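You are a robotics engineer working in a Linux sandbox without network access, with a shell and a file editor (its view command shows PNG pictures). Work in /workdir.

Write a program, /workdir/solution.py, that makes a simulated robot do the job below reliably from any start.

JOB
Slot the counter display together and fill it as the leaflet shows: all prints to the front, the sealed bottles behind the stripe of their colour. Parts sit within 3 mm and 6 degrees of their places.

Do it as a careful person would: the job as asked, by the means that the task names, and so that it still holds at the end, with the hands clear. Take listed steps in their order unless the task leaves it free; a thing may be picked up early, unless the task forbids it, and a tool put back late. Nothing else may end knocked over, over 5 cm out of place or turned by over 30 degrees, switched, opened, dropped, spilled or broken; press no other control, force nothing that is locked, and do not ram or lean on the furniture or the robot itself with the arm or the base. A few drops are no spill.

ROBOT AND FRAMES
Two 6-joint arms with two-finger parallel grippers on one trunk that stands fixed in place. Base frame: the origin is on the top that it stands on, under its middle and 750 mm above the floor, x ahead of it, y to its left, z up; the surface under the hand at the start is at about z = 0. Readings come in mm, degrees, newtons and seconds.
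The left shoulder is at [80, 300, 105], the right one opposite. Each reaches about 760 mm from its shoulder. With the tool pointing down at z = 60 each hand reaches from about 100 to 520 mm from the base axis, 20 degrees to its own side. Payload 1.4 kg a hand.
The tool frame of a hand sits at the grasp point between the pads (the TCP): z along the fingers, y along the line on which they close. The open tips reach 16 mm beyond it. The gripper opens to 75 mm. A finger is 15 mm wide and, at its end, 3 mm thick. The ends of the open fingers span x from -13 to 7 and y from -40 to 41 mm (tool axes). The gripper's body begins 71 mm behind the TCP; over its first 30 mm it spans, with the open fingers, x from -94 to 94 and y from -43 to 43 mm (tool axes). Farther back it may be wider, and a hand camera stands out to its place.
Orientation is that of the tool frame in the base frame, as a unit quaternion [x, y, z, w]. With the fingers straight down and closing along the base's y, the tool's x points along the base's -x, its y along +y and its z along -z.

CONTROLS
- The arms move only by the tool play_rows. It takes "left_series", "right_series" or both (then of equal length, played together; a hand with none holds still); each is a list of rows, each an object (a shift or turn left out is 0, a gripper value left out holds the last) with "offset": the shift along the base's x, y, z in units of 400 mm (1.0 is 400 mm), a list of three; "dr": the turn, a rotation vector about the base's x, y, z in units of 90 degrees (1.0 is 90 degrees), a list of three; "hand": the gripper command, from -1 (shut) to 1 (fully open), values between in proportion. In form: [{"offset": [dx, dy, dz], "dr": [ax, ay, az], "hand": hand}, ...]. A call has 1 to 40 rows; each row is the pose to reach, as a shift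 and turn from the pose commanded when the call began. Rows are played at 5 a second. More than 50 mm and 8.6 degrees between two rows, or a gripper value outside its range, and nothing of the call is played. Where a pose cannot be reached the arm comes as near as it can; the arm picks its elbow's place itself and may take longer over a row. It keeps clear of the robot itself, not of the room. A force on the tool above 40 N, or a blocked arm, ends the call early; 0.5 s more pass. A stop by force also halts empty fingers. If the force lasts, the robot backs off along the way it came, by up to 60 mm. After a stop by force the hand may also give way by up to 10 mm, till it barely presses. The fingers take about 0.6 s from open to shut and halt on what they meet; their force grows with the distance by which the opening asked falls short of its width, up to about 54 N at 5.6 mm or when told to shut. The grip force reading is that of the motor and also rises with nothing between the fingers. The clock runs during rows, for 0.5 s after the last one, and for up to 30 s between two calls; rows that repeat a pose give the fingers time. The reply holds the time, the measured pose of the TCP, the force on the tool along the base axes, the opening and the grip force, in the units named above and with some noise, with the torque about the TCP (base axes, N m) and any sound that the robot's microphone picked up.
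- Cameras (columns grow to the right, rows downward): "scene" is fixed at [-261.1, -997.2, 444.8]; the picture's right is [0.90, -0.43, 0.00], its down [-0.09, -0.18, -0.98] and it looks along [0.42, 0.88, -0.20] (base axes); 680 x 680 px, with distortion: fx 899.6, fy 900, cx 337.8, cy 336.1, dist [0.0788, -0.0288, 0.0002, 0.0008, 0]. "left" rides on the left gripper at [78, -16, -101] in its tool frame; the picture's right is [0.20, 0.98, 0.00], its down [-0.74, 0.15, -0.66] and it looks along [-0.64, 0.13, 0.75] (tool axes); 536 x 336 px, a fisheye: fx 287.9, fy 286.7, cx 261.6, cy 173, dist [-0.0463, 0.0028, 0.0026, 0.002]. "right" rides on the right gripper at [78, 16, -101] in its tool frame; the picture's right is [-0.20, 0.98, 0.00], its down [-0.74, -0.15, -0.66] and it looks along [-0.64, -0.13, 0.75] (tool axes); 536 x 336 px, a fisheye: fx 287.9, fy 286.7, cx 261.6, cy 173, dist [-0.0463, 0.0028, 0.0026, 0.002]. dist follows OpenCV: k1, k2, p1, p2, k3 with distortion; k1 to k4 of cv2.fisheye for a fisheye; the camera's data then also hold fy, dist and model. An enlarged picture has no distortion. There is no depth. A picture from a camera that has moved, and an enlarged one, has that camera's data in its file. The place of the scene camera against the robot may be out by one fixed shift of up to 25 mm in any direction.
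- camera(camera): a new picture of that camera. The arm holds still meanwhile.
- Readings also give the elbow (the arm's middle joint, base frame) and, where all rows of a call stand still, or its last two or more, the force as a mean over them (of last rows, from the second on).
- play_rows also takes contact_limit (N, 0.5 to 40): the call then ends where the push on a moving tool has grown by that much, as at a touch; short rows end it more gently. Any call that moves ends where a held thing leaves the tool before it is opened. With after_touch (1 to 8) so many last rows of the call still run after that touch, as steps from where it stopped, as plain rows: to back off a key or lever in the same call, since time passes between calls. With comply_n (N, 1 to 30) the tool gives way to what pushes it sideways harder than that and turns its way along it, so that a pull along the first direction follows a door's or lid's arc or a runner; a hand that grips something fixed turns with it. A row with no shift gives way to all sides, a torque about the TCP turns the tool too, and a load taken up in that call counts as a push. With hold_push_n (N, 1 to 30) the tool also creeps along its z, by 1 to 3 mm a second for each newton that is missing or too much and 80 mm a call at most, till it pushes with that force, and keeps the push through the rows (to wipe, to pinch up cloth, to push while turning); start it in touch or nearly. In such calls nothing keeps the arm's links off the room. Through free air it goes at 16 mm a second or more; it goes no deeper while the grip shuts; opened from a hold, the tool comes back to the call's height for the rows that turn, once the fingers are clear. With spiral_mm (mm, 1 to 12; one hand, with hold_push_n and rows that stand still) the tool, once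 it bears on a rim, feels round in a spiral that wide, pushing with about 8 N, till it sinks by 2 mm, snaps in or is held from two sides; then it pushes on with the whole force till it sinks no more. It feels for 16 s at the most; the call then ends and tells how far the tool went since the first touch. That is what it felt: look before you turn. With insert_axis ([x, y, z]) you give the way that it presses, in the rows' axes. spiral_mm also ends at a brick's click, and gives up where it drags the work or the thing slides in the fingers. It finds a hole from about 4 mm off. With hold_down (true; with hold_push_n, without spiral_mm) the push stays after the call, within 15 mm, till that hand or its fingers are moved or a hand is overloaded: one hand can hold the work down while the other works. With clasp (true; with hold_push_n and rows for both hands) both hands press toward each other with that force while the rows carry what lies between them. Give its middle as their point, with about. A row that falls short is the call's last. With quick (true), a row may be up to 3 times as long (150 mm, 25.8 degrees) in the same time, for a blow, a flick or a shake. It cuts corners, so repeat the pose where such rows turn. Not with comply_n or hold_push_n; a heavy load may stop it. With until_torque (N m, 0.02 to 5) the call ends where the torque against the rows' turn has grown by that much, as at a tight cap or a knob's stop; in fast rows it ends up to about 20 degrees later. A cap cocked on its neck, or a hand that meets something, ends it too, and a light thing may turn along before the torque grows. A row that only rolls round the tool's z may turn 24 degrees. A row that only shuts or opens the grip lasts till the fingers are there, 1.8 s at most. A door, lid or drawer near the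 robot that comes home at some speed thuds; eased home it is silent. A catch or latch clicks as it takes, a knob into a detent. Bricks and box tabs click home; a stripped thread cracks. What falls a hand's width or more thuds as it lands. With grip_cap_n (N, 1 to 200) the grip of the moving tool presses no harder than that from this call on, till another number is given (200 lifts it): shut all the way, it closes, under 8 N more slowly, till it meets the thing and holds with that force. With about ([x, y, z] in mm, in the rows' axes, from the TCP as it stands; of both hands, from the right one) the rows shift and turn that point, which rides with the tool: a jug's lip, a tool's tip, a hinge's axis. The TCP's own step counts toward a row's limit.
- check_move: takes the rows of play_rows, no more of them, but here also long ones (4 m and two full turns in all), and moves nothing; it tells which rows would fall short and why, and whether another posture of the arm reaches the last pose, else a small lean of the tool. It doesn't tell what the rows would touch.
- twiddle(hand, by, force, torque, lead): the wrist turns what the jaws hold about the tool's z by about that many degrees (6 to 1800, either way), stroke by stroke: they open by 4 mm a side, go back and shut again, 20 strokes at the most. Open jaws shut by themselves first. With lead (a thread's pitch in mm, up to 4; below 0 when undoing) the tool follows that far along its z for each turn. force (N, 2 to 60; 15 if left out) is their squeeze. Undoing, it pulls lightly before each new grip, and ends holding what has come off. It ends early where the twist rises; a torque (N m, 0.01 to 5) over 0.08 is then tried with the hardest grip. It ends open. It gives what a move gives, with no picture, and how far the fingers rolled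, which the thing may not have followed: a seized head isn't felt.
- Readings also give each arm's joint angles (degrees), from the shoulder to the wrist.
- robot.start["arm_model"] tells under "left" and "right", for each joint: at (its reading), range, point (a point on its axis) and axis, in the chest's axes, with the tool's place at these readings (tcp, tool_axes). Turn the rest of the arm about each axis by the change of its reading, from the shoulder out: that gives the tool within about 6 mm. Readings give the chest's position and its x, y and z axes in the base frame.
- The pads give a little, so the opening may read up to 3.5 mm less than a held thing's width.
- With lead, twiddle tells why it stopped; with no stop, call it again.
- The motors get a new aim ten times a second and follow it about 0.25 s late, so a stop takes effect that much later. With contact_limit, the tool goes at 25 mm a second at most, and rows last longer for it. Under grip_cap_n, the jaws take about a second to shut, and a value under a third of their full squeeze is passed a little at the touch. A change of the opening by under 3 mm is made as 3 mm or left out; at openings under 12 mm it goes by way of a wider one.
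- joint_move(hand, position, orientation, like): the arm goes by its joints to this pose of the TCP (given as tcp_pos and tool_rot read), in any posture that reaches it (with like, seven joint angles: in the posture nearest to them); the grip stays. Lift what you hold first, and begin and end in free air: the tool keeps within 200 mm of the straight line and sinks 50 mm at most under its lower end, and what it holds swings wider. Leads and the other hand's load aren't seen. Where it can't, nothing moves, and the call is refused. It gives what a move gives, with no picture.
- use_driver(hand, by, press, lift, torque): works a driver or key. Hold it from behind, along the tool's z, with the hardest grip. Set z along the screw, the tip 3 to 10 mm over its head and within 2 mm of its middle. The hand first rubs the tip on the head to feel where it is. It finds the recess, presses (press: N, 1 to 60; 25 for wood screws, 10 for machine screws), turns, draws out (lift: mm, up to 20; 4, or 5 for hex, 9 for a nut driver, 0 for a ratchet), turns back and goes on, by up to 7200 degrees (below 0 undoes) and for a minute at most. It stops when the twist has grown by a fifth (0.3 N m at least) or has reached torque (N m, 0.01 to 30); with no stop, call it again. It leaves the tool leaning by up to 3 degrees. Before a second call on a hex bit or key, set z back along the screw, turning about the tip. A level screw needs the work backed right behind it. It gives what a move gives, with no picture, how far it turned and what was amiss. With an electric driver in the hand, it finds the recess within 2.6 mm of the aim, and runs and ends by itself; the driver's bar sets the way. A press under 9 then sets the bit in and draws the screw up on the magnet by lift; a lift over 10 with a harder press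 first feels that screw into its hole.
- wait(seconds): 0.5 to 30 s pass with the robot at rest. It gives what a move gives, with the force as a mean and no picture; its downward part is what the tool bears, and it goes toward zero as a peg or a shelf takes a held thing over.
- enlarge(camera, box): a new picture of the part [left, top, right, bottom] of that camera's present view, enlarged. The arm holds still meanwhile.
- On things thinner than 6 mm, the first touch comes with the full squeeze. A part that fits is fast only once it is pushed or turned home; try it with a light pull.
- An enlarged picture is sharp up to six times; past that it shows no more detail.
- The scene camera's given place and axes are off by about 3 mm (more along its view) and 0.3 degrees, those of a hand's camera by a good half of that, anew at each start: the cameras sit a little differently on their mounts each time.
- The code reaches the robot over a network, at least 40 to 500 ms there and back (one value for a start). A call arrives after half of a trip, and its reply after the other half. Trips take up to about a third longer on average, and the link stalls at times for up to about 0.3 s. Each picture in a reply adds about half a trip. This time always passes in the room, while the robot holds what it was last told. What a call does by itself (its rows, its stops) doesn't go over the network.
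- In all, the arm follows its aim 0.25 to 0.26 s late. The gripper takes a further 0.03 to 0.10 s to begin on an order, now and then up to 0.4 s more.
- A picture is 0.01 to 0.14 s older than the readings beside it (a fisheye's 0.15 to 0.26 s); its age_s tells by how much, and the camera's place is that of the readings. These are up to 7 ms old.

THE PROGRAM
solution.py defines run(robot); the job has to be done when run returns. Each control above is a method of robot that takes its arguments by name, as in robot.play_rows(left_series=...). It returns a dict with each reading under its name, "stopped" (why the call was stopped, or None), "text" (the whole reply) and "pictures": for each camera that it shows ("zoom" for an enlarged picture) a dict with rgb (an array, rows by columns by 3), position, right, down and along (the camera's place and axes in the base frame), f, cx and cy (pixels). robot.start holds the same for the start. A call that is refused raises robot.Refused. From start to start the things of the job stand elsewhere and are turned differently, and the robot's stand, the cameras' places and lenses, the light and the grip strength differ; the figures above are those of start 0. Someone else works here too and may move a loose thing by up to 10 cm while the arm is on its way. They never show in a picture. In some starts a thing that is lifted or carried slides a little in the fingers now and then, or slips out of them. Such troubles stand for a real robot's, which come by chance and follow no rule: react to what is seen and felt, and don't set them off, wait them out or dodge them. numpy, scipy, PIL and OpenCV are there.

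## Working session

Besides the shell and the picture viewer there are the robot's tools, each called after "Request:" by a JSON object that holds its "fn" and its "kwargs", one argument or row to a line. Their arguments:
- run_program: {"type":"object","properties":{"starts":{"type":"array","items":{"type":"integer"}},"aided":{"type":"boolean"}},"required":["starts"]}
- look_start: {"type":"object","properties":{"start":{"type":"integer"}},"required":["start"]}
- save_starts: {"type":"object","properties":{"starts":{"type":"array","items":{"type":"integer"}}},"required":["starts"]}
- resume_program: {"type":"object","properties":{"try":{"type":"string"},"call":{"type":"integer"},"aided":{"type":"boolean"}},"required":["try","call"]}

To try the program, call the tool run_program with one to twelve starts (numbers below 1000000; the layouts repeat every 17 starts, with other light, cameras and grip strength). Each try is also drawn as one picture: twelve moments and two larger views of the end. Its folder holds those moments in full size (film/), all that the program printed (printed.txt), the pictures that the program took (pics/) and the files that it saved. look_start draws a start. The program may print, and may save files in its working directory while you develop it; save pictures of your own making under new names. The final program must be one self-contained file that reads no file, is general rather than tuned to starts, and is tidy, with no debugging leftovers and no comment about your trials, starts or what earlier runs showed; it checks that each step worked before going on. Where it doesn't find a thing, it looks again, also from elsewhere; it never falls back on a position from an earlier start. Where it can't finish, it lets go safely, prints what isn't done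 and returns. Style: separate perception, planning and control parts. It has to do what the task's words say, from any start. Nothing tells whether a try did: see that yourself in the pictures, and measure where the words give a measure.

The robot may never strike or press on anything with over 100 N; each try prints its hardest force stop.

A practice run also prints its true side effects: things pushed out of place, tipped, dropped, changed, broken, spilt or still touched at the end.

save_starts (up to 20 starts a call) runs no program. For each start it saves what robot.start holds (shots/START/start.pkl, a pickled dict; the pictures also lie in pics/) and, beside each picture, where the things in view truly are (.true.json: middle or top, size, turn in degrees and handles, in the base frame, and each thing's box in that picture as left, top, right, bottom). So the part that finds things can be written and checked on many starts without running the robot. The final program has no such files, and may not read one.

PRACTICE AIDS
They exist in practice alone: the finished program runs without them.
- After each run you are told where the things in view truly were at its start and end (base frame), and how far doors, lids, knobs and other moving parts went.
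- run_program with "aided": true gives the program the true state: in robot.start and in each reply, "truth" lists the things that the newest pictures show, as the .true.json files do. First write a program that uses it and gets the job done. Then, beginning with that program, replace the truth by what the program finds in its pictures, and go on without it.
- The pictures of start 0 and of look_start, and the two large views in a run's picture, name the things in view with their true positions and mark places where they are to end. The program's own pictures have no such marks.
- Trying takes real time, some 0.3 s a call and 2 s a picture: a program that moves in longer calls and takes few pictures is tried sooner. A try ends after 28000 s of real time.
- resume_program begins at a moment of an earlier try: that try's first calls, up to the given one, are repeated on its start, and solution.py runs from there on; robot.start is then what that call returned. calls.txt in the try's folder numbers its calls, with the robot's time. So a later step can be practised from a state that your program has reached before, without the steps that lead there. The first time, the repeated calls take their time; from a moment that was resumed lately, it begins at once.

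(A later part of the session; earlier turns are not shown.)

```bash
cd /workdir; cat src/7_arm.py; cat dev/hooks.py
```

```text
# ======================================================================================
# Control
# ======================================================================================

class Trouble(Exception):
    """A step could not be done."""


class Moved(Trouble):
    """The base or the rack is not where it was."""

    def __init__(self, thing):
        super().__init__(f"the {thing.name} is not where it was")
        self.thing = thing


class Slipped(Trouble):
    """A held part has left the fingers."""


class Stuck(Trouble):
    """A step cannot be started again."""


class Arm:
    """One arm with its gripper and camera. All poses given to it and read from it are true ones."""

    FRICTION = np.array([0.25, 0.15, 0.52, 0.31, 0.28, 0.3])   # degrees by which a joint stops short of its aim
    LOAD_FRICTION = np.array([0, 0.06, 0, 0.15, 0.1, 0])       # and so much more for each N m that it bears
    BACKLASH = np.array([0.15, 0, 0, 0, 0, 0.07])              # degrees by which a link trails its motor

    def __init__(self, robot, side):
        self.robot, self.side = robot, side
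        self.kinematics = Kinematics(robot.start, side)
        self.lens = View(robot.start["pictures"][side])
        self.hand = Gripper()
        self.aim = self.read_pose(robot.start)                   # the pose last commanded, as it would be read
        self.mount = inverse(self.aim) @ self.lens.read_pose
        self.angles = self.wanted = np.array(robot.start[side + "_joint angles"])[JOINTS]
        self.sag = np.zeros(6)                                   # by how much each joint's aim has to lead at rest
        self.tip = np.eye(4)                                     # the point of the tool or its load that leads
        self.load, self.load_opening = None, 0.0
        self.taken_at = self.taken_from = None                   # where the tool and its load were at the grip
        self.take(robot.start)

    @property
    def tool(self):
        return self.hand.pose

    def read_pose(self, reply):
        return pose(Rotation.from_quat(reply[self.side + "_tool_rot"]).as_matrix(), reply[self.side + "_tcp_pos"])

    def take(self, reply):
        """Takes in the readings of a reply."""
        motors, read = np.array(reply[self.side + "_joint angles"])[JOINTS], self.read_pose(reply)
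        tool, slope = self.kinematics.jacobian(motors)
        self.motors = motors + np.linalg.solve(slope.T @ slope + 4 * np.eye(6), slope.T @ difference(read, tool))
        self.angles = np.clip(self.angles, self.motors - self.BACKLASH, self.motors + self.BACKLASH)
        self.opening = reply[self.side + "_opening"]
        self.hand.shape = gripper_shape(self.opening)
        self.locate(read @ self.mount)

    def locate(self, read_camera):
        kinematics = self.kinematics
        self.read_camera = kinematics.forward(self.angles) @ inverse(kinematics.forward(self.motors)) @ read_camera
        self.camera = kinematics.true_camera(self.angles, self.read_camera)
        self.hand.offset = kinematics.true_tool(self.angles, self.read_camera @ inverse(self.mount))

    def look(self, points=None):
        """A picture: the whole view, or an enlarged part of it that holds the given points."""
        if points is None:
            picture = self.robot.camera(camera=self.side)["pictures"][self.side]
        else:
            size = np.array([self.lens.width, self.lens.height])
            pixels = np.clip(self.lens.project(apply(inverse(self.camera), points)), 0, size)
            side = int(np.clip(np.ptp(pixels, axis=0).max() + 24, 100, size.min()))
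            corner = np.clip((pixels.min(axis=0) + pixels.max(axis=0) - side) / 2, 0, size - side).astype(int)
            part = np.r_[corner, corner + side].tolist()
            picture = self.robot.enlarge(camera=self.side, box=part)["pictures"]["zoom"]
        view = View(picture)
        self.locate(view.read_pose)
        view.pose, view.hand = self.camera, copy(self.hand)
        return view

    def play(self, aims, opening=None, **options):
        """Commands the poses, one a row. Returns whether they were played to the end."""
        for first in range(0, len(aims), 40):
            part = aims[first:first + 40]
            rows = [{"offset": list(six[:3] / 400), "dr": list(six[3:] / 90)}
                    for six in (difference(aim, self.aim) for aim in part)]
            if opening is not None:
                rows[0]["hand"] = float(np.clip(opening / 37.5 - 1, -1, 1))
            reply = self.robot.play_rows(**{self.side + "_series": rows}, **options)
            self.take(reply)
            self.aim = self.read_pose(reply) if reply["stopped"] else part[-1]
            if self.load is not None and self.opening < self.load_opening / 2:
                self.load.put(*self.taken_from)
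                self.load, self.tip = None, np.eye(4)
                raise Slipped("it slipped out of the fingers")
            if reply["stopped"]:
                return False
            if any("out of reach" in key for key in reply):
                self.rest_here(reply)
                return False
        return True

    def rest_here(self, reply):
        """After rows that fell short, makes the pose reached the pose commanded."""
        try:
            self.take(self.robot.joint_move(hand=self.side, position=reply[self.side + "_tcp_pos"],
                                            orientation=reply[self.side + "_tool_rot"]))
        except self.robot.Refused:
            pass
        self.aim = self.read_pose(reply)

    def move(self, *goals, step=35.0, opening=None, **options):
        """Goes through the goals along straight lines, by about step a row, each joint led against its friction."""
        kinematics = self.kinematics
        aims, last, angles, lead = [self.aim], self.tool @ self.tip, self.angles, np.zeros(6)
        for goal in goals:
            six = difference(goal @ self.tip, last)
            count = int(np.ceil(max(np.linalg.norm(six[:3]) / step, np.linalg.norm(six[3:]) / 6.5, 0.01)))
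            for k in range(1, count + 1):
                between = moved(last, six * k / count) @ inverse(self.tip)
                before, angles = angles, kinematics.solve(between, angles, self.tip)
                lead = np.clip(lead + (angles - before) / 0.2, -1, 1)
                friction = self.FRICTION + self.LOAD_FRICTION * np.abs(np.r_[0, kinematics.weight_torques(angles), 0])
                aim = kinematics.forward(angles + self.sag + lead * (friction + self.BACKLASH))
                aims += rows_between(aims[-1], aim)
            last = goal @ self.tip
        self.wanted, self.angles = angles, angles - lead
        return self.play(aims[1:] + aims[-1:], opening, **options)

    def correct(self, goal, within=0.7, tries=1):
        """Moves again while the tool is off the goal that it was sent to, and learns the sag from the miss."""
        for _ in range(tries):
            six = difference(self.kinematics.true_forward(self.wanted) @ self.tip, self.tool @ self.tip)
            if max(np.linalg.norm(six[:3]), 1.5 * np.linalg.norm(six[3:])) < within:
                return
            sag, before = self.sag, self.tool
            self.learn()
            self.move(goal)
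            if np.linalg.norm((self.tool - before)[:3, 3]) < 0.15 * (np.linalg.norm(six[:3]) - 1):
                self.sag = sag       # the tool is held up by something
                return

    def learn(self):
        miss = self.wanted - self.angles
        self.sag = np.clip(self.sag + 0.6 * np.clip(miss, -0.8, 0.8), -1.3, 1.3)

    def set_fingers(self, opening, **options):
        self.play([self.aim] * 2, opening, **options)

    def grip(self, part, width):
        """Shuts the fingers on a part. Returns whether they hold something of that width; if not, they open again."""
        opening = self.opening
        self.set_fingers(0, grip_cap_n=part.squeeze)
        if self.opening < 0.35 or abs(self.opening + 1 - width) > 1 + width / 8:
            self.set_fingers(opening)
            return False
        self.load, self.load_opening = part, self.opening
        self.taken_at, self.taken_from = self.tool, (part.carrier, part.offset, part.play)
        held = inverse(self.tool) @ part.pose
        part.taken = self.hand.flatten(held) if isinstance(part, Board) else held
        part.put(self.hand, part.taken, part.play)
        return True

    def release(self):
        self.load, self.tip = None, np.eye(4)
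        self.set_fingers(self.load_opening + 12)

    def lead_with(self, part):
        """From now on the part's foot keeps to the way that is asked, where the tool cannot."""
        self.tip = shift(*(inverse(self.tool) @ part.pose)[:3, 3])


def rows_between(start, end):
    """Poses from start to end, no farther apart than a row may go."""
    six = difference(end, start)
    count = int(np.ceil(max(np.linalg.norm(six[:3]) / 48, np.linalg.norm(six[3:]) / 8.3, 0.01)))
    return [moved(start, six * k / count) for k in range(1, count + 1)]


# ---------------- development hooks (not part of the final program) ----------------
import pickle, traceback, time as _time, base64, os
np.set_printoptions(precision=1, suppress=True, linewidth=200)
LOG = []
RESUME = globals().get('RESUME'); STOP = globals().get('STOP')
class Recorder:
    def __init__(s, robot, first=0):
        s._r = robot; s.start = robot.start; s.Refused = robot.Refused; s.n = first; s.last = robot.start
        LOG.append(('start', s.n, {}, s._strip(robot.start)))
    def _strip(s, r):
        r = dict(r); r['pictures'] = {k: {a: b for a, b in v.items() if a != 'rgb'} for k, v in r.get('pictures', {}).items()}; return r
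    def truth(s, things):
        things = things.get('things', things) if isinstance(things, dict) else things
        try:
            line = '; '.join('%s %s y%s t%s' % (_ab(t['name']), ','.join('%g' % v for v in t.get('centre', ())), t.get('yaw'), t.get('tilt')) for t in things)
        except Exception: line = str(things)[:300]
        _tr.write('%d %s\n' % (s.n, line)); _tr.flush()
    def __getattr__(s, name):
        def call(**kw):
            s.n += 1
            r = getattr(s._r, name)(**kw)
            for p in r.get('pictures', {}).values(): p['call'] = s.n
            LOG.append((name, s.n, kw, s._strip(r)))
            if 'time_s' in r: s.last = r
            if r.get('stopped'): say('  STOPPED', s.n, r['stopped'], r['text'][:200])
            if 'truth' in r: s.truth(r['truth'])
            for k in r:
                if 'reach' in k or 'sound' in k or 'slip' in k: say('  NOTE', s.n, k, r[k])
            return r
        return call
_out = open('trace.txt', 'w'); _tr = open('truth.txt', 'w')
def say(*a):
    print(*a, file=_out); _out.flush()
_view_init = View.__init__
def _vi(s, picture):
    _view_init(s, picture); s.call = picture.get('call', 0)
View.__init__ = _vi
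def _state(t):
    return dict(name=t.name, pose=t.pose, home=t.home, offset=t.offset, play=t.play, carrier=None if t.carrier is None else t.carrier.name,
                opening=2 * (np.abs(t.shape.solids[1].corners[:, 1]).max() - 27.5) if t.name == 'gripper' else None)
_fit = fit
def _ab(n): return ''.join(w[0] for w in n.split()) if ' ' in n else n
def fit(view, things, others, reaches):
    before = [_state(t) for t in things]
    q = _fit(view, things, others, reaches)
    LOG.append(('fit', view.call, dict(camera=view.pose, before=before, after=[_state(t) for t in things], others=[_state(t) for t in others], reaches=reaches), q))
    if not _quiet: say('  fit', view.call, things[0].name, six_of(things[0].pose), len(things), '%.2f' % q)
    return q
def _wrap(cls, name, after):
    f = getattr(cls, name, None)
    if f is None: return
    def g(self, *a, **k):
        r = f(self, *a, **k); after(self, r, *a, **k); return r
    setattr(cls, name, g)
def _watched(job, r, arm, part, *a, **k):
    P = job.place_of(part); holder = job.right if part.carrier is job.right.hand else job.left
    say('    at', (apply(P, part.foot) - part.foot).ravel(), 'rot', six_of(P)[3:], 'hand', six_of(inverse(part.pose) @ holder.tool @ pose(np.diag([-1., 1, -1]))), 'F', np.array(ROBOT.last[holder.side + '_contact_force']))
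_wrap(Job, 'watch', _watched)
_best_of = Scene.best_of
def best_of(sc, view, things, guesses, play, *a):
    global _quiet; _quiet = True; part = things[0]
    r = _best_of(sc, view, things, guesses, play, *a); _quiet = False
    say('  best_of', view.call, _ab(part.name), len(guesses), '%.2f' % r, 'play %g' % play[0], six_of(inverse(part.seat) @ part.offset) if part.carrier is sc.base else six_of(inverse(guesses[0]) @ part.offset)); return r
Scene.best_of = best_of; _quiet = False
_wrap(Gripper, 'note_plane', lambda h, r, *a: say('    plane', np.array(h.planes[-1])[[1, 3, 5]].round(2).tolist(), np.median(h.planes, 0)[[1, 3, 5]].round(2).tolist()))
_wrap(Job, 'sits', lambda job, r, part, *a: say('  SITS', _ab(part.name), r))
_wrap(Scene, 'note_lean', lambda sc, r, *a: say('  LEAN', r))
_wrap(Scene, 'note_stripes', lambda sc, r, *a: say('  stripes', r, sc.stripes))
_wrap(Scene, 'find', lambda sc, r, view, root, near=False: say('  FIND', 'near' * near, root.name, r, six_of(root.pose)))
_search = search
def search(*a):
    r = _search(*a); say('    search', six_of(r[0]), '%.2f' % r[1]); return r
_pass_gate = Job.pass_gate
def pass_gate(job, arm, part, slot, within):
    n = ROBOT.n; _pass_gate(job, arm, part, slot, within); say('  GATE', _ab(part.name), '%.0f' % (slot.inside[2, 3] + 10), 'calls', ROBOT.n - n)
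Job.pass_gate = pass_gate
_wrap(Arm, 'move', lambda arm, r, *g, **k: say('  move', ROBOT.n, arm.side[0], arm.tool[:3, 3].round(), 'miss', difference(arm.tool, g[-1]), 'dq', (arm.angles - arm.wanted).round(1), 'sag', arm.sag))
_wrap(Arm, 'grip', lambda arm, r, *g, **k: say('  grip', ROBOT.n, arm.side[0], arm.opening, np.array(ROBOT.last[arm.side + '_contact_force'])))
_wrap(Job, 'calibrate', lambda job, r, arm, *g, **k: say('  calibrated', arm.kinematics.errors, six_of(job.base.pose), six_of(job.rack.pose)))
_wrap(Scene, 'note_bottles', lambda sc, r, *a: say('  bottles', [(b.kind, b.waist.round().tolist()) for b in sc.bottles if b.carrier is None]))
_wrap(Scene, 'follow_bottle', lambda sc, r, *a: say('    slide %.1f' % r))
_righting = righting
def righting(*a):
    r = _righting(*a); say('  RIGHTING', [(six_of(g), w, six_of(p)) for g, w, p in r]); return r
_read_print = read_print
def read_print(view, bottle, others):
    r = _read_print(view, bottle, others); say('    print %.1f doubt %.2f yaw %.1f' % (*r, yaw_of(bottle.pose) + r[0])); return r
_spot = spot_bottles
def spot_bottles(*a):
    r = _spot(*a); say('    spots', len(a[2]), ' '.join('%s%.2f(%d,%d%s)' % (k[0], s, p[0], p[1], '' if t[2, 2] > .5 else ' h%d' % np.degrees(np.arctan2(t[1, 2], t[0, 2]))) for s, k, p, t in r[:9])); return r
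def _seats(job):
    pass
def _things(job):
    return [job.base, job.rack, job.left.hand, job.right.hand] + job.scene.parts()
def _save(job, k):
    T = _things(job)
    d = dict(new=1, free=job.free_places, white=job.scene.white, stripes=job.scene.stripes, loads=[a.load and T.index(a.load) for a in (job.left, job.right)], step=k, call=ROBOT.n, start=START, bottles=[b.kind for b in job.scene.bottles],
             things=[(None if t.carrier is None else T.index(t.carrier), {a: b for a, b in vars(t).items() if a not in ('shape', 'carrier')}) for t in T],
             arms=[dict({a: b for a, b in vars(arm).items() if isinstance(b, (np.ndarray, float, list))}, errors=arm.kinematics.errors) for arm in (job.left, job.right)],
             job={a: b for a, b in vars(job).items() if isinstance(b, (np.ndarray, float, int))})
    pickle.dump(d, open('ck%d.pkl' % k, 'wb'))
def _load(job, d, reply):
    job.scene.bottles[:] = [Bottle(c) for c in d['bottles']]
    T = _things(job)
    for t, (c, v) in zip(T, d['things']):
        vars(t).update({a: b for a, b in v.items() if a in ('home', 'offset', 'play', 'planes', 'taken') or t in job.scene.bottles}); t.carrier = None if c is None else T[c]
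    for arm, v in zip((job.left, job.right), d['arms']):
        v = dict(v); v.setdefault('tip', np.eye(4)); arm.kinematics.set_errors(v.pop('errors')); vars(arm).update(v)
        if np.linalg.norm((arm.aim - arm.read_pose(reply))[:3, 3]) > 15: arm.aim = arm.read_pose(reply); arm.angles = np.array(reply[arm.side + '_joint angles'])[JOINTS]
        arm.take(reply)
    for arm in (job.left, job.right):
        if 'new' not in d:
            for t in T:
                if t.carrier is arm.hand: t.home = t.offset = inverse(arm.tool) @ arm.camera @ t.offset
        arm.taken_from = (job.rack, job.boards['sign'].in_rack, IN_RACK)
        arm.load = ([t for t in T if t.carrier is arm.hand] + [None])[0]
        if arm.load is not None and arm.taken_at is None: arm.load_opening = arm.opening; arm.taken_at = arm.tool
    job.scene.stripes = dict((k, v) if isinstance(k, str) else (v, k) for k, v in d.get('stripes', {}).items()); job.free_places = d.get('free', [np.r_[p, 3.] for p in globals().get('FREE', [])])
    vars(job).update(d['job']); job.scene.white = d.get('white', np.array([160., 165, 160]))
DROP = globals().get('DROP', {}); DROP_TOL = globals().get('DROP_TOL', .55)
_take = Job.take_bottle
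def take_bottle(job, bottle):
    r = _take(job, bottle); k = sum(b.carrier is job.base for b in job.scene.bottles)
    if DROP.pop('random', None):
        g = np.random.default_rng(int(abs(sum(START['left_tcp_pos']) + sum(START['right_tcp_pos'])) * 10)); DROP[int(g.integers(6))] = (50, float(g.integers(-9, 9) * 20), 30)
    drops = next((v for p, v in DROP.items() if isinstance(p, tuple) and np.abs(np.subtract(p, START['left_tcp_pos'][:3] + START['right_tcp_pos'][:3])).max() < DROP_TOL), DROP)
    if r and k in drops:
        h, heading, tip = drops.pop(k); arm = job.left; c = arm.tool[:3, 3]; arm.tip = np.eye(4)
        R = shift(*c) @ pose(turn(turn(Z * heading) @ Y * tip)) @ shift(*-c)
        arm.move(shift(z=h) @ R @ arm.tool, step=15); say('  DROPPING', ROBOT.n, k, h, heading, tip)
        arm.load = None; arm.set_fingers(45); bottle.put(*arm.taken_from); arm.move(shift(z=30) @ arm.tool); raise Slipped('dropped for practice')
    return r
Job.take_bottle = take_bottle
if globals().get('FAIL'):
    _lower = Job.lower
    def lower(job, arm, part, plan):
        if FAIL in part.name: raise Stuck('given up for practice')
        return _lower(job, arm, part, plan)
    Job.lower = lower
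_steps = Job.steps
def _dev_steps(job):
    steps = _steps(job); first = 0
    if RESUME:
        _load(job, CK, NOW); first = CK['step'] + 1
    def wrapped(k, name, step):
        def f():
            say('STEP', k, name, 'call', ROBOT.n, 't', ROBOT.last['time_s'])
            try: step()
            except Trouble as e: say('  TROUBLE', ROBOT.n, repr(e)); raise
            except Exception: say(traceback.format_exc()); raise
            _save(job, k); _seats(job)
        return f
    return [(name, wrapped(k, name, step)) for k, (name, step) in enumerate(steps)][first:STOP]
Job.steps = _dev_steps
_run = run
def run(robot):
    global ROBOT, START, CK, NOW
    ROBOT = Recorder(robot); NOW = START = robot.start
    if RESUME:
        CK = pickle.loads(base64.b64decode(RESUME)); START = CK['start']; ROBOT.start = dict(START, pictures={k: dict(v, rgb=v['rgb'] if v['rgb'] is not None else np.zeros(v['size'], np.uint8)) for k, v in START['pictures'].items()}); ROBOT.n = CK['call']
    START = dict(START, pictures={k: dict(v, rgb=None, size=v['rgb'].shape if v['rgb'] is not None else v['size']) for k, v in START['pictures'].items() if k != 'scene'})
    try: _run(ROBOT)
    except Exception: print(traceback.format_exc()[-600:])
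    say('END call', ROBOT.n, 't', ROBOT.last['time_s'], 'cpu', _time.process_time())
    pickle.dump(LOG, open('log.pkl', 'wb'))
```

```bash
cd /workdir; cat src/2_things.py; cat src/4_edges.py
```

```text
# ======================================================================================
# The things of the job
# ======================================================================================

TABLE, WALL, GRIPPER = (60, 38, 20), (150, 155, 160), (35, 35, 38)
WHITE, PLATE = (190, 195, 190), (40, 45, 52)
KRAFT, TEAL, RACK, RAIL = (135, 110, 75), (20, 85, 90), (115, 85, 62), (75, 55, 38)
YELLOW, GREEN, PINK, PAPER = (170, 145, 20), (35, 115, 70), (140, 70, 115), (170, 172, 175)
LIQUID = (123, 113, 65)
BOTTLE_COLOURS = {"lemon": ((145, 121, 35), (116, 106, 77)),      # the label's bands, and the sprayer
                  "mint": ((66, 138, 95), (81, 115, 104)),
                  "rose": ((128, 72, 100), (112, 84, 104))}
PRINTS = {"lemon": "06711110864443056433457036322363085333840",    # the word's ink, 0 to 9, every 3 degrees
          "mint": "00000039443445802830853335701149211000000",
          "rose": "00001852247304632236402643453067333310000"}

FLOOR, TILE_TOP, POST_TOP = 12.0, 20.0, 52.0     # heights on the display's base
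PITCH = 45.0                                     # from one bottle's cell to the next
ROWS, CELLS = (22.1, -22.5), 6                   # where the back and the front row stand, and how many bottles in all
RACK_FLOOR = 8.0
ON_TABLE = (4, 4, 4, 1, 1, 1)
BOTTLE_HEIGHT, WAIST, LABEL_RADIUS = 120.5, 70.0, 19.35


class Thing:
    """A rigid thing that is carried by another, by a hand, or (carrier None) by the room.

    home is where it is expected on its carrier, play how far it may be from there (three shifts and three
    turns along its own axes), offset where it was last seen, and taken where it lay in the hand at the grip.
    """

    def __init__(self, name, shape):
        self.name, self.shape, self.taken = name, shape, None
        self.put(None, np.eye(4), ON_TABLE)

    def put(self, carrier, home, play):
        self.carrier, self.home, self.offset, self.play = carrier, home, home, np.array(play, float)

    @property
    def pose(self):
        return self.offset if self.carrier is None else self.carrier.pose @ self.offset

    def stiffness(self):
        """The matrix that turns a small move of the thing into shares of its play. If held, it turns about the grip."""
        pivot = inverse(self.home)[:3, 3] * isinstance(self.carrier, Gripper)
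        return carried_motion(shift(*pivot)) / self.play[:, None]


class Gripper(Thing):
    """A hand, in the tool's frame. The boards that are seen in it show where the plane between its pads truly lies."""

    def __init__(self):
        super().__init__("gripper", None)
        self.planes = []

    @property
    def pads(self):
        """The pose of that plane in the tool's frame."""
        return small_pose(np.median(self.planes, axis=0)) if self.planes else np.eye(4)

    def note_plane(self, held):
        normal = held[:3, 1]
        self.planes.append((0, held[:3, 3] @ normal, 0, np.degrees(normal[2]), 0, -np.degrees(normal[0])))

    def flatten(self, held):
        """The nearest pose, in the tool's frame, at which a board lies flat between the pads."""
        held = inverse(self.pads) @ held
        squared = turn(np.degrees(np.cross(held[:3, 1], Y * np.sign(held[1, 1])))) @ held[:3, :3]
        return self.pads @ pose(squared, held[:3, 3] * (1, 0, 1))


class Board(Thing):
    """A board of the kit. Its x runs along it, its y through it and its z up from the middle of its foot."""

    squeeze = 200

    def __init__(self, name, solids, slot, seat, sag=0.0):
        super().__init__(name, Shape(solids, 2.0, 6))
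        self.shape.by_tint = name != "sign"
        self.length, self.thickness, self.height = np.ptp(self.shape.corners, axis=0)
        self.foot = np.array([-X, X]) * self.length / 2
        self.in_rack = pose(turn(Y * sag) @ turn(Z * -90), (slot_x(slot), 0, RACK_FLOOR))
        self.seat = flat_pose(*seat, FLOOR)


class Round(Shape):
    """A bottle's shape about its z, with the rings and flanks at which its colour changes."""

    def __init__(self, band, cap):
        def drum(profile, colour):
            angles = np.radians(np.arange(0, 360, 36))
            return Solid([(r * np.cos(a), r * np.sin(a), z) for r, z in profile for a in angles], colour)

        def tint(colour):
            return np.subtract(colour, np.mean(colour))

        super().__init__([drum(((21, 0), (21, 62)), LIQUID), drum(((21, 62), (12, 74)), LIQUID),
                          drum(((12.5, 74), (11, BOTTLE_HEIGHT)), cap)], 50.0)
        to_liquid = tint(LIQUID) - tint(band)
        self.rings = [(LABEL_RADIUS, 21.9, (3, 65), -to_liquid, 0.4), (LABEL_RADIUS, 25.05, (3, 65), -tint(band), 1),
                      (LABEL_RADIUS, 43.9, (3, 65), tint(band), 1), (LABEL_RADIUS, 53.3, (3, 65), to_liquid, 0.6),
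                      (9.2, 75.7, (5, 65), tint(cap) - tint(LIQUID), 0.4), (6.55, 115.9, (95, 175), -tint(cap), 1)]
        self.flanks = [(LABEL_RADIUS, (45, 53), -tint(band), 0.6), (LABEL_RADIUS, (26, 43), -np.array(PAPER), 0.4),
                       (10.7, (80, 92), -tint(cap), 0.5), (6.9, (102, 115), -tint(cap), 0.8)]


class Bottle(Thing):
    """A sealed bottle. Its z runs up from the middle of its foot, and its prints face along its x, both ways."""

    squeeze, thickness = 35, 19.5      # it is held by its clear cover

    def __init__(self, kind):
        super().__init__(kind + " bottle", Round(*BOTTLE_COLOURS[kind]))
        self.kind, self.seat = kind, None
        self.foot = np.array([-X, X]) * LABEL_RADIUS

    @property
    def lies(self):
        return self.pose[2, 2] < 0.7

    @property
    def waist(self):
        return apply(self.pose, WAIST * Z)


def lying(heading):
    """The pose, from the place under its waist, of a bottle that lies with its top toward a heading."""
    return flat_pose(0, 0, heading + 180, 22) @ pose(turn(-Y * 90)) @ shift(z=-WAIST)


def slot_x(slot):
    return -119.0 + 34.0 * slot


def base_shape():
    """The plate with its six tiles, its four corner posts and the ticket's holder."""
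    solids = [box((-82, 62), (-85, 85), (0, FLOOR), PLATE, 2.0)]
    for x in (-PITCH / 2, PITCH / 2):
        for y in (-PITCH, 0, PITCH):
            solids.append(box((x - 20.55, x + 20.55), (y - 20.55, y + 20.55), (FLOOR, TILE_TOP), WHITE, 1.1))
    pillars = (((37.45, 43.1), (60, 65.6)), ((42.4, 53.5), (64.85, 76.05)),
               ((37.45, 42.4), (70.45, 76.05)), ((47.95, 53.5), (60, 64.85)))
    for a in (-1, 1):
        for b in (-1, 1):
            solids += [box(a * np.array(xs), b * np.array(ys), (FLOOR, POST_TOP), WHITE, 1.0) for xs, ys in pillars]
        solids.append(box((-71 + 1.4 * a, -71 + 7.6 * a), (-31, 31), (FLOOR, TILE_TOP), WHITE, 1.0))
        solids.append(box((-74, -68), (26 * a, 32 * a), (FLOOR, TILE_TOP), WHITE, 1.0))
    return Shape(solids, 2.5)


def rack_shape():
    """The plate with a pair of rails for each board."""
    solids = [box((-135.3, 135.3), (-72.1, 72.1), (0, RACK_FLOOR), RACK, 1.3)]
    for slot, thickness in enumerate((2, 3, 3, 3, 4, 4, 4, 4)):
        for a in (-1, 1):
            xs = slot_x(slot) + a * (thickness / 2 + np.array([0.3, 6.6]))
            solids.append(box(xs, (-34.8, 34.8), (RACK_FLOOR, 19.5 if slot < 4 else 26), RAIL, 1.3))
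    return Shape(solids, 4.0)


def kit():
    """The boards by their names, each with its slot in the rack and its seat (x, y, yaw) on the base."""
    def sheet(outline, thickness, colour):
        return Solid([(x, y, z) for x, z in outline for y in (-thickness / 2, thickness / 2)], colour)

    def plain(xs, zs, thickness, colour):
        return sheet([(x, z) for x in xs for z in zs], thickness, colour)

    def label(xs, zs, colour):
        return box(xs, (-2.05, -1.9), zs, colour)

    side = [sheet([(-42, 0), (42, 0), (42, 85), (-42, 52.3)], 4, TEAL)]
    short = [plain((-43, 43), (25, 50), 3, KRAFT)] + [plain((1.9 * a, 43 * a), (0, 25), 3, KRAFT) for a in (-1, 1)]
    long = [plain((-65.5, 65.5), (0, 25), 3, KRAFT),
            sheet([(a * x, z) for a in (-1, 1) for x, z in ((20.6, 25), (20.6, 47.6), (18.2, 50))], 3, KRAFT)]
    for a in (-1, 1):
        wing = ((24.4, 25), (24.4, 47.6), (26.8, 50), (65.5, 50), (65.5, 25))
        long.append(sheet([(a * x, z) for x, z in wing], 3, KRAFT))
    stripes = (-59.1, YELLOW), (-19.7, GREEN), (19.7, PINK)
    front = [plain((-64.5, 64.5), (0, 52), 4, TEAL)] + [label((x, x + 39.4), (8.6, 48.7), ink) for x, ink in stripes]
    sign = [plain((-64.5, 64.5), (0, 185), 4, TEAL),
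            label((-58.7, 58.7), (141.3, 182.3), PAPER), label((-58.7, 58.7), (132, 141.3), YELLOW)]
    boards = [Board("left side board", side, 5, (0, 68, 0)),
              Board("right side board", side, 6, (0, -68, 0)),
              Board("long divider", long, 3, (0, 0, -90)),
              Board("left short divider", short, 2, (0, PITCH / 2, 0), -3),
              Board("right short divider", short, 1, (0, -PITCH / 2, 0), -3),
              Board("front board", front, 4, (-45.5, 0, -90)),
              Board("sign", sign, 7, (45.5, 0, -90), 2),
              Board("price ticket", [plain((-25, 25), (0, 32), 2, YELLOW)], 0, (-71, 0, -90), 2)]
    return {board.name: board for board in boards}


def gripper_shape(opening, margin=2.5):
    """Fingers and body in the tool's frame, a little larger than they are."""
    solids = [box((-94, 32), (-45, 45), (-101, -66), GRIPPER)]
    for a in (-1, 1):
        inner = max(opening / 2 - margin, 0)
        tip = [(x, a * y, 16 + margin) for x in (-8 - margin, 7.5 + margin) for y in (inner, opening / 2 + 3 + margin)]
        root = [(x, a * y, -68) for x in (-90, 14 + margin) for y in (inner, opening / 2 + 25 + margin)]
        solids.append(Solid(tip + root, GRIPPER))
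    return Shape(solids, 8.0)


class Edges:
    """Edge points of a shape, paired with the places where a picture shows them."""

    def __init__(self, view, shape, placed, scenery, reach):
        """Looks within reach pixels of where the edges are expected, with the shape so placed before the camera."""
        self.view = view
        expect = round_edges if isinstance(shape, Round) else sharp_edges
        points, tangents, outward, contrast, either_way, trust = expect(view, shape, placed, scenery)
        seen = apply(placed, points)
        pixels = view.project(seen)
        step = view.project(apply(placed, points + 0.2 * tangents)) - pixels
        length = np.linalg.norm(step, axis=1) / 0.2 * np.linalg.norm(seen, axis=1) / view.focal[0]
        normals = unit(step)[:, ::-1] * (-1, 1)
        normals *= np.sign(np.sum((view.project(apply(placed, points + 0.2 * outward)) - pixels) * normals, 1))[:, None]
        keep = length > 0.1

        self.points, self.normals = points[keep], normals[keep]
        self.trust = (trust * np.minimum(length, 1.0) ** 0.5)[keep]
        place, strength = view.find_steps(pixels[keep], self.normals, unit(contrast[keep]), either_way[keep], reach)
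        self.pixels = pixels[keep] + place[:, None] * self.normals
        self.weights = self.trust * np.clip((strength - 2) / 8, 0, 1)

    def errors(self, placed):
        """How far, in pixels, each point misses its edge."""
        return np.sum((self.view.project(apply(placed, self.points)) - self.pixels) * self.normals, 1)

    def equations(self, placed, scale):
        """Normal equations for a small move of the shape along its own axes; errors beyond scale count little."""
        errors = self.errors(placed)
        slope = np.column_stack([self.errors(placed @ shift(*axis * 0.01)) - errors for axis in (X, Y, Z)]) / 0.01
        slope = np.hstack([slope, np.radians(np.cross(self.points, slope))])
        weight = (self.weights / (1 + (errors / scale) ** 2) / (2 * scale)) ** 2
        return slope.T @ (slope * weight[:, None]), slope.T @ (weight * errors)

    def tally(self, placed, within):
        """How much of the expected edges the picture shows in their places, and how much was expected."""
        near = np.exp(-0.5 * (self.errors(placed) / within) ** 2)
        return np.sum(near * self.weights * self.trust), np.sum(self.trust ** 2)


def sharp_edges(view, shape, placed, scenery):
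    """The edge points of flat-faced solids that should show.

    With each come its tangent, its outer side, the colour gained toward that side, whether the colour may as well
    be lost, and how far to trust it.
    """
    points, across, crease, faces_eye = shape.outline(inverse(placed)[:3, 3])
    index = np.flatnonzero(faces_eye & view.shows(apply(placed, points)))
    seen = apply(placed, points[index])
    gap = (0.5 * shape.radii[index, None] + 0.5) * across[index] @ placed[:3, :3].T
    inside, outside = trace(unit(seen - gap), scenery), trace(unit(seen + gap), scenery)
    outside[1][np.isinf(outside[0]) & view.over_table(seen)] = WALL
    own = shape.planes[shape.owners[index]]
    keep = np.ones(len(index), bool)
    for side, (depth, _, _) in zip((-1, 1), (inside, outside)):
        met = apply(inverse(placed), unit(seen + side * gap) * np.minimum(depth, 1e4)[:, None])
        on_own = np.max(np.einsum("nfk,nk->nf", own[..., :3], met) + own[..., 3], axis=1) < 0.2
        keep &= (depth > np.linalg.norm(seen, axis=1) - 4) | on_own
    alike = np.abs(outside[1] - inside[1]).max(axis=1) < 1
    contrast = np.where(alike[:, None], inside[1], outside[1] * outside[2][:, None] - inside[1] * inside[2][:, None])
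    tint = contrast - contrast.mean(axis=1, keepdims=True)
    contrast = np.where((shape.by_tint & ~alike & (np.linalg.norm(tint, axis=1) > 20))[:, None], tint, contrast)
    keep &= np.where(alike, crease[index] | (inside[2] != outside[2]), np.linalg.norm(contrast, axis=1) > 15)
    trust = np.where(alike, np.where((inside[2] != outside[2]) & (shape.radii[index] == 0), 0.7, 0.35), 1.0)
    index = index[keep]
    return points[index], shape.tangents[index], across[index], contrast[keep], alike[keep], trust[keep]


def round_edges(view, shape, placed, scenery):
    """The same for a round thing: its rings and flanks."""
    eye = inverse(placed)[:3, 3]
    bearing, rows = np.arctan2(eye[1], eye[0]), []

    def add(radius, height, angle, flank, contrast, trust):
        out = np.array([np.cos(bearing + angle), np.sin(bearing + angle), 0])
        around = np.cross(Z, out)
        tangent, outward = (Z, out) if flank else (around, Z if abs(angle) < np.radians(80) else out)
        rows.append(np.r_[radius * out + height * Z, tangent, outward, contrast, trust])

    for radius, height, (first, last), contrast, trust in shape.rings:
        for angle in np.radians(np.linspace(first, last, round((last - first) * radius / 130))):
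            for side in (-1, 1):
                add(radius, height, side * angle, False, contrast, trust)
    for radius, (low, high), contrast, trust in shape.flanks:
        for height in np.arange(low, high, 2.5):
            for side in (-1, 1):
                add(radius, height, side * np.arccos(min(radius / np.hypot(*eye[:2]), 1)), True, contrast, trust)
    rows = np.array(rows)
    rows = rows[in_sight(view, apply(placed, rows[:, :3]), [item for item in scenery if item[1] is not placed])]
    return rows[:, 0:3], rows[:, 3:6], rows[:, 6:9], rows[:, 9:12], np.zeros(len(rows), bool), rows[:, 12]


def in_sight(view, points, scenery):
    """Which points lie in the picture with nothing in front of them."""
    return view.shows(points) & (trace(unit(points), scenery)[0] > np.linalg.norm(points, axis=1) - 4)


def trace(directions, scenery):
    """Distance, expected colour and shade along rays from the camera, among (shape, pose) pairs."""
    distance = np.full(len(directions), np.inf)
    colour, shade = np.tile(np.array(TABLE, float), (len(directions), 1)), np.ones(len(directions))
    for shape, placed in scenery:
        origin, rays = inverse(placed)[:3, 3], directions @ placed[:3, :3]
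        near = np.flatnonzero(np.linalg.norm(np.cross(shape.middle - origin, rays), axis=1) < shape.extent)
        if len(near):
            reach, solid, normal = shape.cast(origin, rays[near])
            nearer = reach < distance[near]
            near = near[nearer]
            distance[near], colour[near] = reach[nearer], shape.colours[solid[nearer]]
            shade[near] = np.where(normal[nearer, 2] > 0.5, 1.0, 0.7)
    return distance, colour, shade


def fit(view, things, others, reaches):
    """Moves the things, within their play, till their edges lie on the picture's; others only hide them.

    Reaches are in degrees of view. Returns the agreement: the share of their edges that the picture shows in place.
    """
    eye = inverse(view.pose)
    placed = {thing: eye @ thing.pose for thing in things}
    fixed = [(other.shape, eye @ other.pose) for other in others]
    index = {thing: slice(6 * k, 6 * k + 6) for k, thing in enumerate(things)}

    def frame(thing):
        if thing.carrier in placed:
            return placed[thing.carrier]
        return eye if thing.carrier is None else eye @ thing.carrier.pose

    for reach in reaches:
        reach = max(np.radians(reach) * view.focal[0], 2.0)
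        scenery = fixed + [(thing.shape, placed[thing]) for thing in things]
        edges = {thing: Edges(view, thing.shape, placed[thing], scenery, reach) for thing in things}
        for _ in range(3):
            normal, right = np.zeros((6 * len(things),) * 2), np.zeros(6 * len(things))
            for thing in things:
                own = index[thing]
                matrix, vector = edges[thing].equations(placed[thing], max(0.5, reach / 3.5))
                slope = np.zeros((6, len(right)))
                slope[:, own] = np.eye(6)
                if thing.carrier in placed:
                    slope[:, index[thing.carrier]] = -carried_motion(thing.home)
                stiffness = thing.stiffness()
                slope, stray = stiffness @ slope, stiffness @ six_of(inverse(frame(thing) @ thing.home) @ placed[thing])
                normal += slope.T @ slope
                right += slope.T @ stray
                normal[own, own] += matrix
                right[own] += vector
            step = -np.linalg.solve(normal, right)
            placed = {thing: placed[thing] @ small_pose(step[index[thing]]) for thing in things}
    for thing in things:
        thing.offset = inverse(frame(thing)) @ placed[thing]
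    within = max(1.2, np.radians(0.15) * view.focal[0])
    good, expected = np.sum([edges[thing].tally(placed[thing], within) for thing in things], axis=0)
    return good / (expected + 3)


def search(view, things, others, xs, ys, yaws):
    """Finds where on the table the first thing, with those that it carries, looks most like the picture."""
    eye, root = inverse(view.pose), things[0]
    parts = [(thing.shape, inverse(root.pose) @ thing.pose) for thing in things]
    hiding = [(other.shape, eye @ other.pose) for other in others]
    low, high = root.shape.corners.min(axis=0) - 12, root.shape.corners.max(axis=0) + 12
    spacing = np.sqrt(np.prod((high - low)[:2]) / 1400)
    ground = np.mgrid[low[0]:high[0]:spacing, low[1]:high[1]:spacing, 0:1].reshape(3, -1).T
    ground[:, :2] += np.random.default_rng(0).uniform(-0.5, 0.5, (len(ground), 2)) * spacing

    def best_near(x, y, yaw, span, step):
        placed = eye @ flat_pose(x, y, yaw)
        points = apply(placed, ground)
        rays = unit(points)
        depth, colour, shade = trace(rays, [(shape, placed @ offset) for shape, offset in parts])
        points = np.where(np.isfinite(depth)[:, None], rays * np.minimum(depth, 1e4)[:, None], points)
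        shown = np.isinf(trace(rays, hiding)[0]) & view.shows(points)
        if shown.mean() < 0.3:
            return -1.0, x, y, yaw
        moves = np.mgrid[-span:span + 0.1:step, -span:span + 0.1:step, 0:1].reshape(3, -1).T
        found = np.sqrt(view.sample(view.project(points[shown] + (moves @ eye[:3, :3].T)[:, None])))
        wanted = np.sqrt(colour * shade[:, None])[shown]
        found = unit((found - found.mean(axis=1, keepdims=True)).reshape(len(moves), -1))
        scores = found @ unit((wanted - wanted.mean(axis=0)).ravel()) * min(1.0, shown.mean() / 0.6) ** 0.5
        return (scores.max(), *(moves[scores.argmax(), :2] + (x, y)), yaw)

    coarse = sorted((best_near(x, y, yaw, 20, 8) for x in np.arange(xs[0] + 20, xs[1] + 20, 48)
                     for y in np.arange(ys[0] + 20, ys[1] + 20, 48) for yaw in yaws), reverse=True)
    score, x, y, yaw = max(best_near(x, y, yaw + more, 6, 2) for _, x, y, yaw in coarse[:4] for more in range(-6, 7, 2))
    return flat_pose(x, y, yaw), score
```

```bash
cd /workdir; cat dev/t77.py; ls runs | tail -40; ls dev
```

```text
# the sign: seen against true, per watch
import sys,re,pickle,numpy as np
r='/workdir/runs/'+sys.argv[1]; a,b=int(sys.argv[2]),int(sys.argv[3])
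T={}
for e in pickle.load(open(r+'/log.pkl','rb')):
    if e[0]!='fit' and 'truth' in e[3]:
        for t in e[3]['truth']:
            if 'sign' in t['name']: T[e[1]]=t
n=0; q=[]; base=''
for l in open(r+'/trace.txt'):
    m=re.match(r'  (best_of|fit) (\d+) (\S+)(.*)',l)
    if m:
        n=int(m.group(2))
        if m.group(3)=='sign': q.append(m.group(4).split()[1])
        elif m.group(3)=='base': base=l.split()[-1] if m.group(1)=='fit' else m.group(4).split()[1]
    if not a<=n<=b: q=[]; continue
    if l.startswith('    at ['):
        t=T.get(n,{}); p=l.split('[')
        f=lambda s:' '.join(s.split(']')[0].split())
        print(n,'b',base,'q',','.join(q),'| foot',f(p[1]),'| rot',f(p[2]),'| F',f(p[4]),'| true',t.get('centre'),t.get('yaw'),t.get('tilt'),t.get('foot_top_z')); q=[]
    elif 'GATE' in l or 'TROUBLE' in l or 'SITS' in l: print(l.rstrip(),q)
029_start62
029_start63
029_start64
029_start65
029_start66
029_start67
029_start68
029_start69
029_start70
029_start71
030_start67
030_start72
030_start73
030_start74
030_start75
030_start76
030_start77
030_start78
030_start79
030_start80
030_start81
030_start82
031_start56
031_start73
031_start76
031_start78
031_start79
031_start82
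032_start73
032_start83
032_start84
032_start85
032_start86
032_start87
032_start88
032_start89
032_start90
032_start91
032_start92
032_start93
ba.py
baseP.pkl
baseT.pkl
basefit.py
bheld.pkl
bres.pkl
e1.py
e2.py
e3.py
e4.py
e5.py
e6.py
e7.py
e8.py
ed.py
end.py
ev.py
exp1.py
exp_common.py
held.pkl
held_025.pkl
hooks.py
jumps.py
kfit.py
kfit2.py
kin0.py
lib.py
p1_geom.py
p3_view.py
p4_edges.py
rackP.pkl
rackfit.py
reach.py
rep.py
t1.py
t10.py
t11.py
t12.py
t13.py
t14.py
t15.py
t16.py
t17.py
t18.py
t19.py
t2.py
t20.py
t21.py
t22.py
t23.py
t24.py
t25.py
t3.py
t30.py
t31.py
t32.py
t33.py
t34.py
t35.py
t36.py
t37.py
t38.py
t39.py
t4.py
t40.py
t41.py
t42.py
t43.py
t44.py
t45.py
t46.py
t47.py
t48.py
t49.py
t5.py
t50.py
t51.py
t52.py
t53.py
t54.py
t55.py
t56.py
t57.py
t58.py
t59.py
t6.py
t60.py
t61.py
t62.py
t63.py
t64.py
t65.py
t66.py
t67.py
t68.py
t69.py
t7.py
t70.py
t71.py
t72.py
t73.py
t74.py
t75.py
t76.py
t77.py
t78.py
t79.py
t8.py
t9.py
var
```

```bash
cd /workdir; for d in runs/029* runs/030* runs/032*; do echo -n "$d: "; awk '/^STEP 14/{p=1} /^STEP 15/{p=0} p&&/GATE|SITS|TROUBLE/{printf "%s | ", $0} p&&/best_of.* sign 6 /{printf "find %s | ", $5}' $d/trace.txt | sed 's/  */ /g'; echo; done
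```

```text
runs/029_start60: find 0.76 | GATE sign 44 calls 26 | GATE sign 37 calls 6 | SITS sign True | 
runs/029_start61: find 0.73 | GATE sign 44 calls 16 | GATE sign 37 calls 6 | SITS sign True | 
runs/029_start62: find 0.74 | GATE sign 44 calls 22 | GATE sign 37 calls 6 | SITS sign True | 
runs/029_start63: find 0.75 | find 0.61 | GATE sign 44 calls 10 | GATE sign 37 calls 20 | SITS sign False | GATE sign 44 calls 40 | GATE sign 37 calls 6 | SITS sign True | 
runs/029_start64: find 0.75 | GATE sign 44 calls 8 | GATE sign 37 calls 6 | SITS sign True | 
runs/029_start65: find 0.73 | GATE sign 44 calls 10 | GATE sign 37 calls 42 | SITS sign True | 
runs/029_start66: find 0.77 | GATE sign 44 calls 6 | GATE sign 37 calls 6 | SITS sign True | 
runs/029_start67: 
runs/029_start68: find 0.76 | GATE sign 44 calls 18 | GATE sign 37 calls 6 | SITS sign True | 
runs/029_start69: find 0.79 | GATE sign 44 calls 10 | GATE sign 37 calls 5 | SITS sign True | 
runs/029_start70: find 0.76 | GATE sign 44 calls 6 | GATE sign 37 calls 10 | SITS sign True | 
runs/029_start71: find 0.73 | GATE sign 44 calls 20 | GATE sign 37 calls 19 | SITS sign True | 
runs/030_start67: find 0.73 | find 0.48 | GATE sign 44 calls 22 | GATE sign 37 calls 22 | SITS sign True | 
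runs/030_start72: find 0.82 | GATE sign 44 calls 6 | GATE sign 37 calls 6 | SITS sign True | 
runs/030_start73: 
runs/030_start74: find 0.76 | GATE sign 44 calls 14 | GATE sign 37 calls 6 | SITS sign True | 
runs/030_start75: find 0.73 | GATE sign 44 calls 12 | GATE sign 37 calls 4 | SITS sign True | 
runs/030_start76: find 0.80 | GATE sign 44 calls 6 | GATE sign 37 calls 43 | SITS sign True | 
runs/030_start77: find 0.77 | GATE sign 44 calls 6 | GATE sign 37 calls 6 | SITS sign True | 
runs/030_start78: find 0.73 | GATE sign 44 calls 14 | GATE sign 37 calls 27 | SITS sign True | 
runs/030_start79: find 0.76 | GATE sign 44 calls 15 | GATE sign 37 calls 6 | SITS sign True | 
runs/030_start80: find 0.59 | GATE sign 44 calls 13 | GATE sign 37 calls 6 | SITS sign True | 
runs/030_start81: find 0.77 | GATE sign 44 calls 6 | GATE sign 37 calls 28 | SITS sign True | 
runs/030_start82: find 0.74 | GATE sign 44 calls 6 | GATE sign 37 calls 6 | SITS sign True | 
runs/032_start73: find 0.75 | GATE sign 44 calls 20 | GATE sign 37 calls 13 | SITS sign True | 
runs/032_start83: find 0.75 | GATE sign 44 calls 13 | GATE sign 37 calls 6 | SITS sign True | 
runs/032_start84: find 0.72 | GATE sign 44 calls 8 | TROUBLE 595 Trouble('it does not enter its slot') | find 0.76 | GATE sign 44 calls 22 | GATE sign 37 calls 5 | SITS sign True | 
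runs/032_start85: find 0.73 | GATE sign 44 calls 10 | GATE sign 37 calls 6 | SITS sign True | 
runs/032_start86: 
runs/032_start87: find 0.74 | GATE sign 44 calls 16 | GATE sign 37 calls 22 | SITS sign True | 
runs/032_start88: find 0.73 | GATE sign 44 calls 10 | TROUBLE 585 Trouble('it does not enter its slot') | find 0.77 | GATE sign 44 calls 9 | TROUBLE 738 Trouble('it does not enter its slot') | find 0.76 | GATE sign 44 calls 28 | GATE sign 37 calls 64 | SITS sign True | 
runs/032_start89: find 0.82 | GATE sign 44 calls 10 | GATE sign 37 calls 6 | SITS sign True | 
runs/032_start90: find 0.78 | GATE sign 44 calls 24 | GATE sign 37 calls 51 | SITS sign True | 
runs/032_start91: find 0.79 | GATE sign 44 calls 16 | GATE sign 37 calls 14 | SITS sign True | 
runs/032_start92: find 0.76 | GATE sign 44 calls 22 | GATE sign 37 calls 10 | SITS sign True | 
runs/032_start93: find 0.52 | GATE sign 44 calls 18 | GATE sign 37 calls 37 | SITS sign True | 
```

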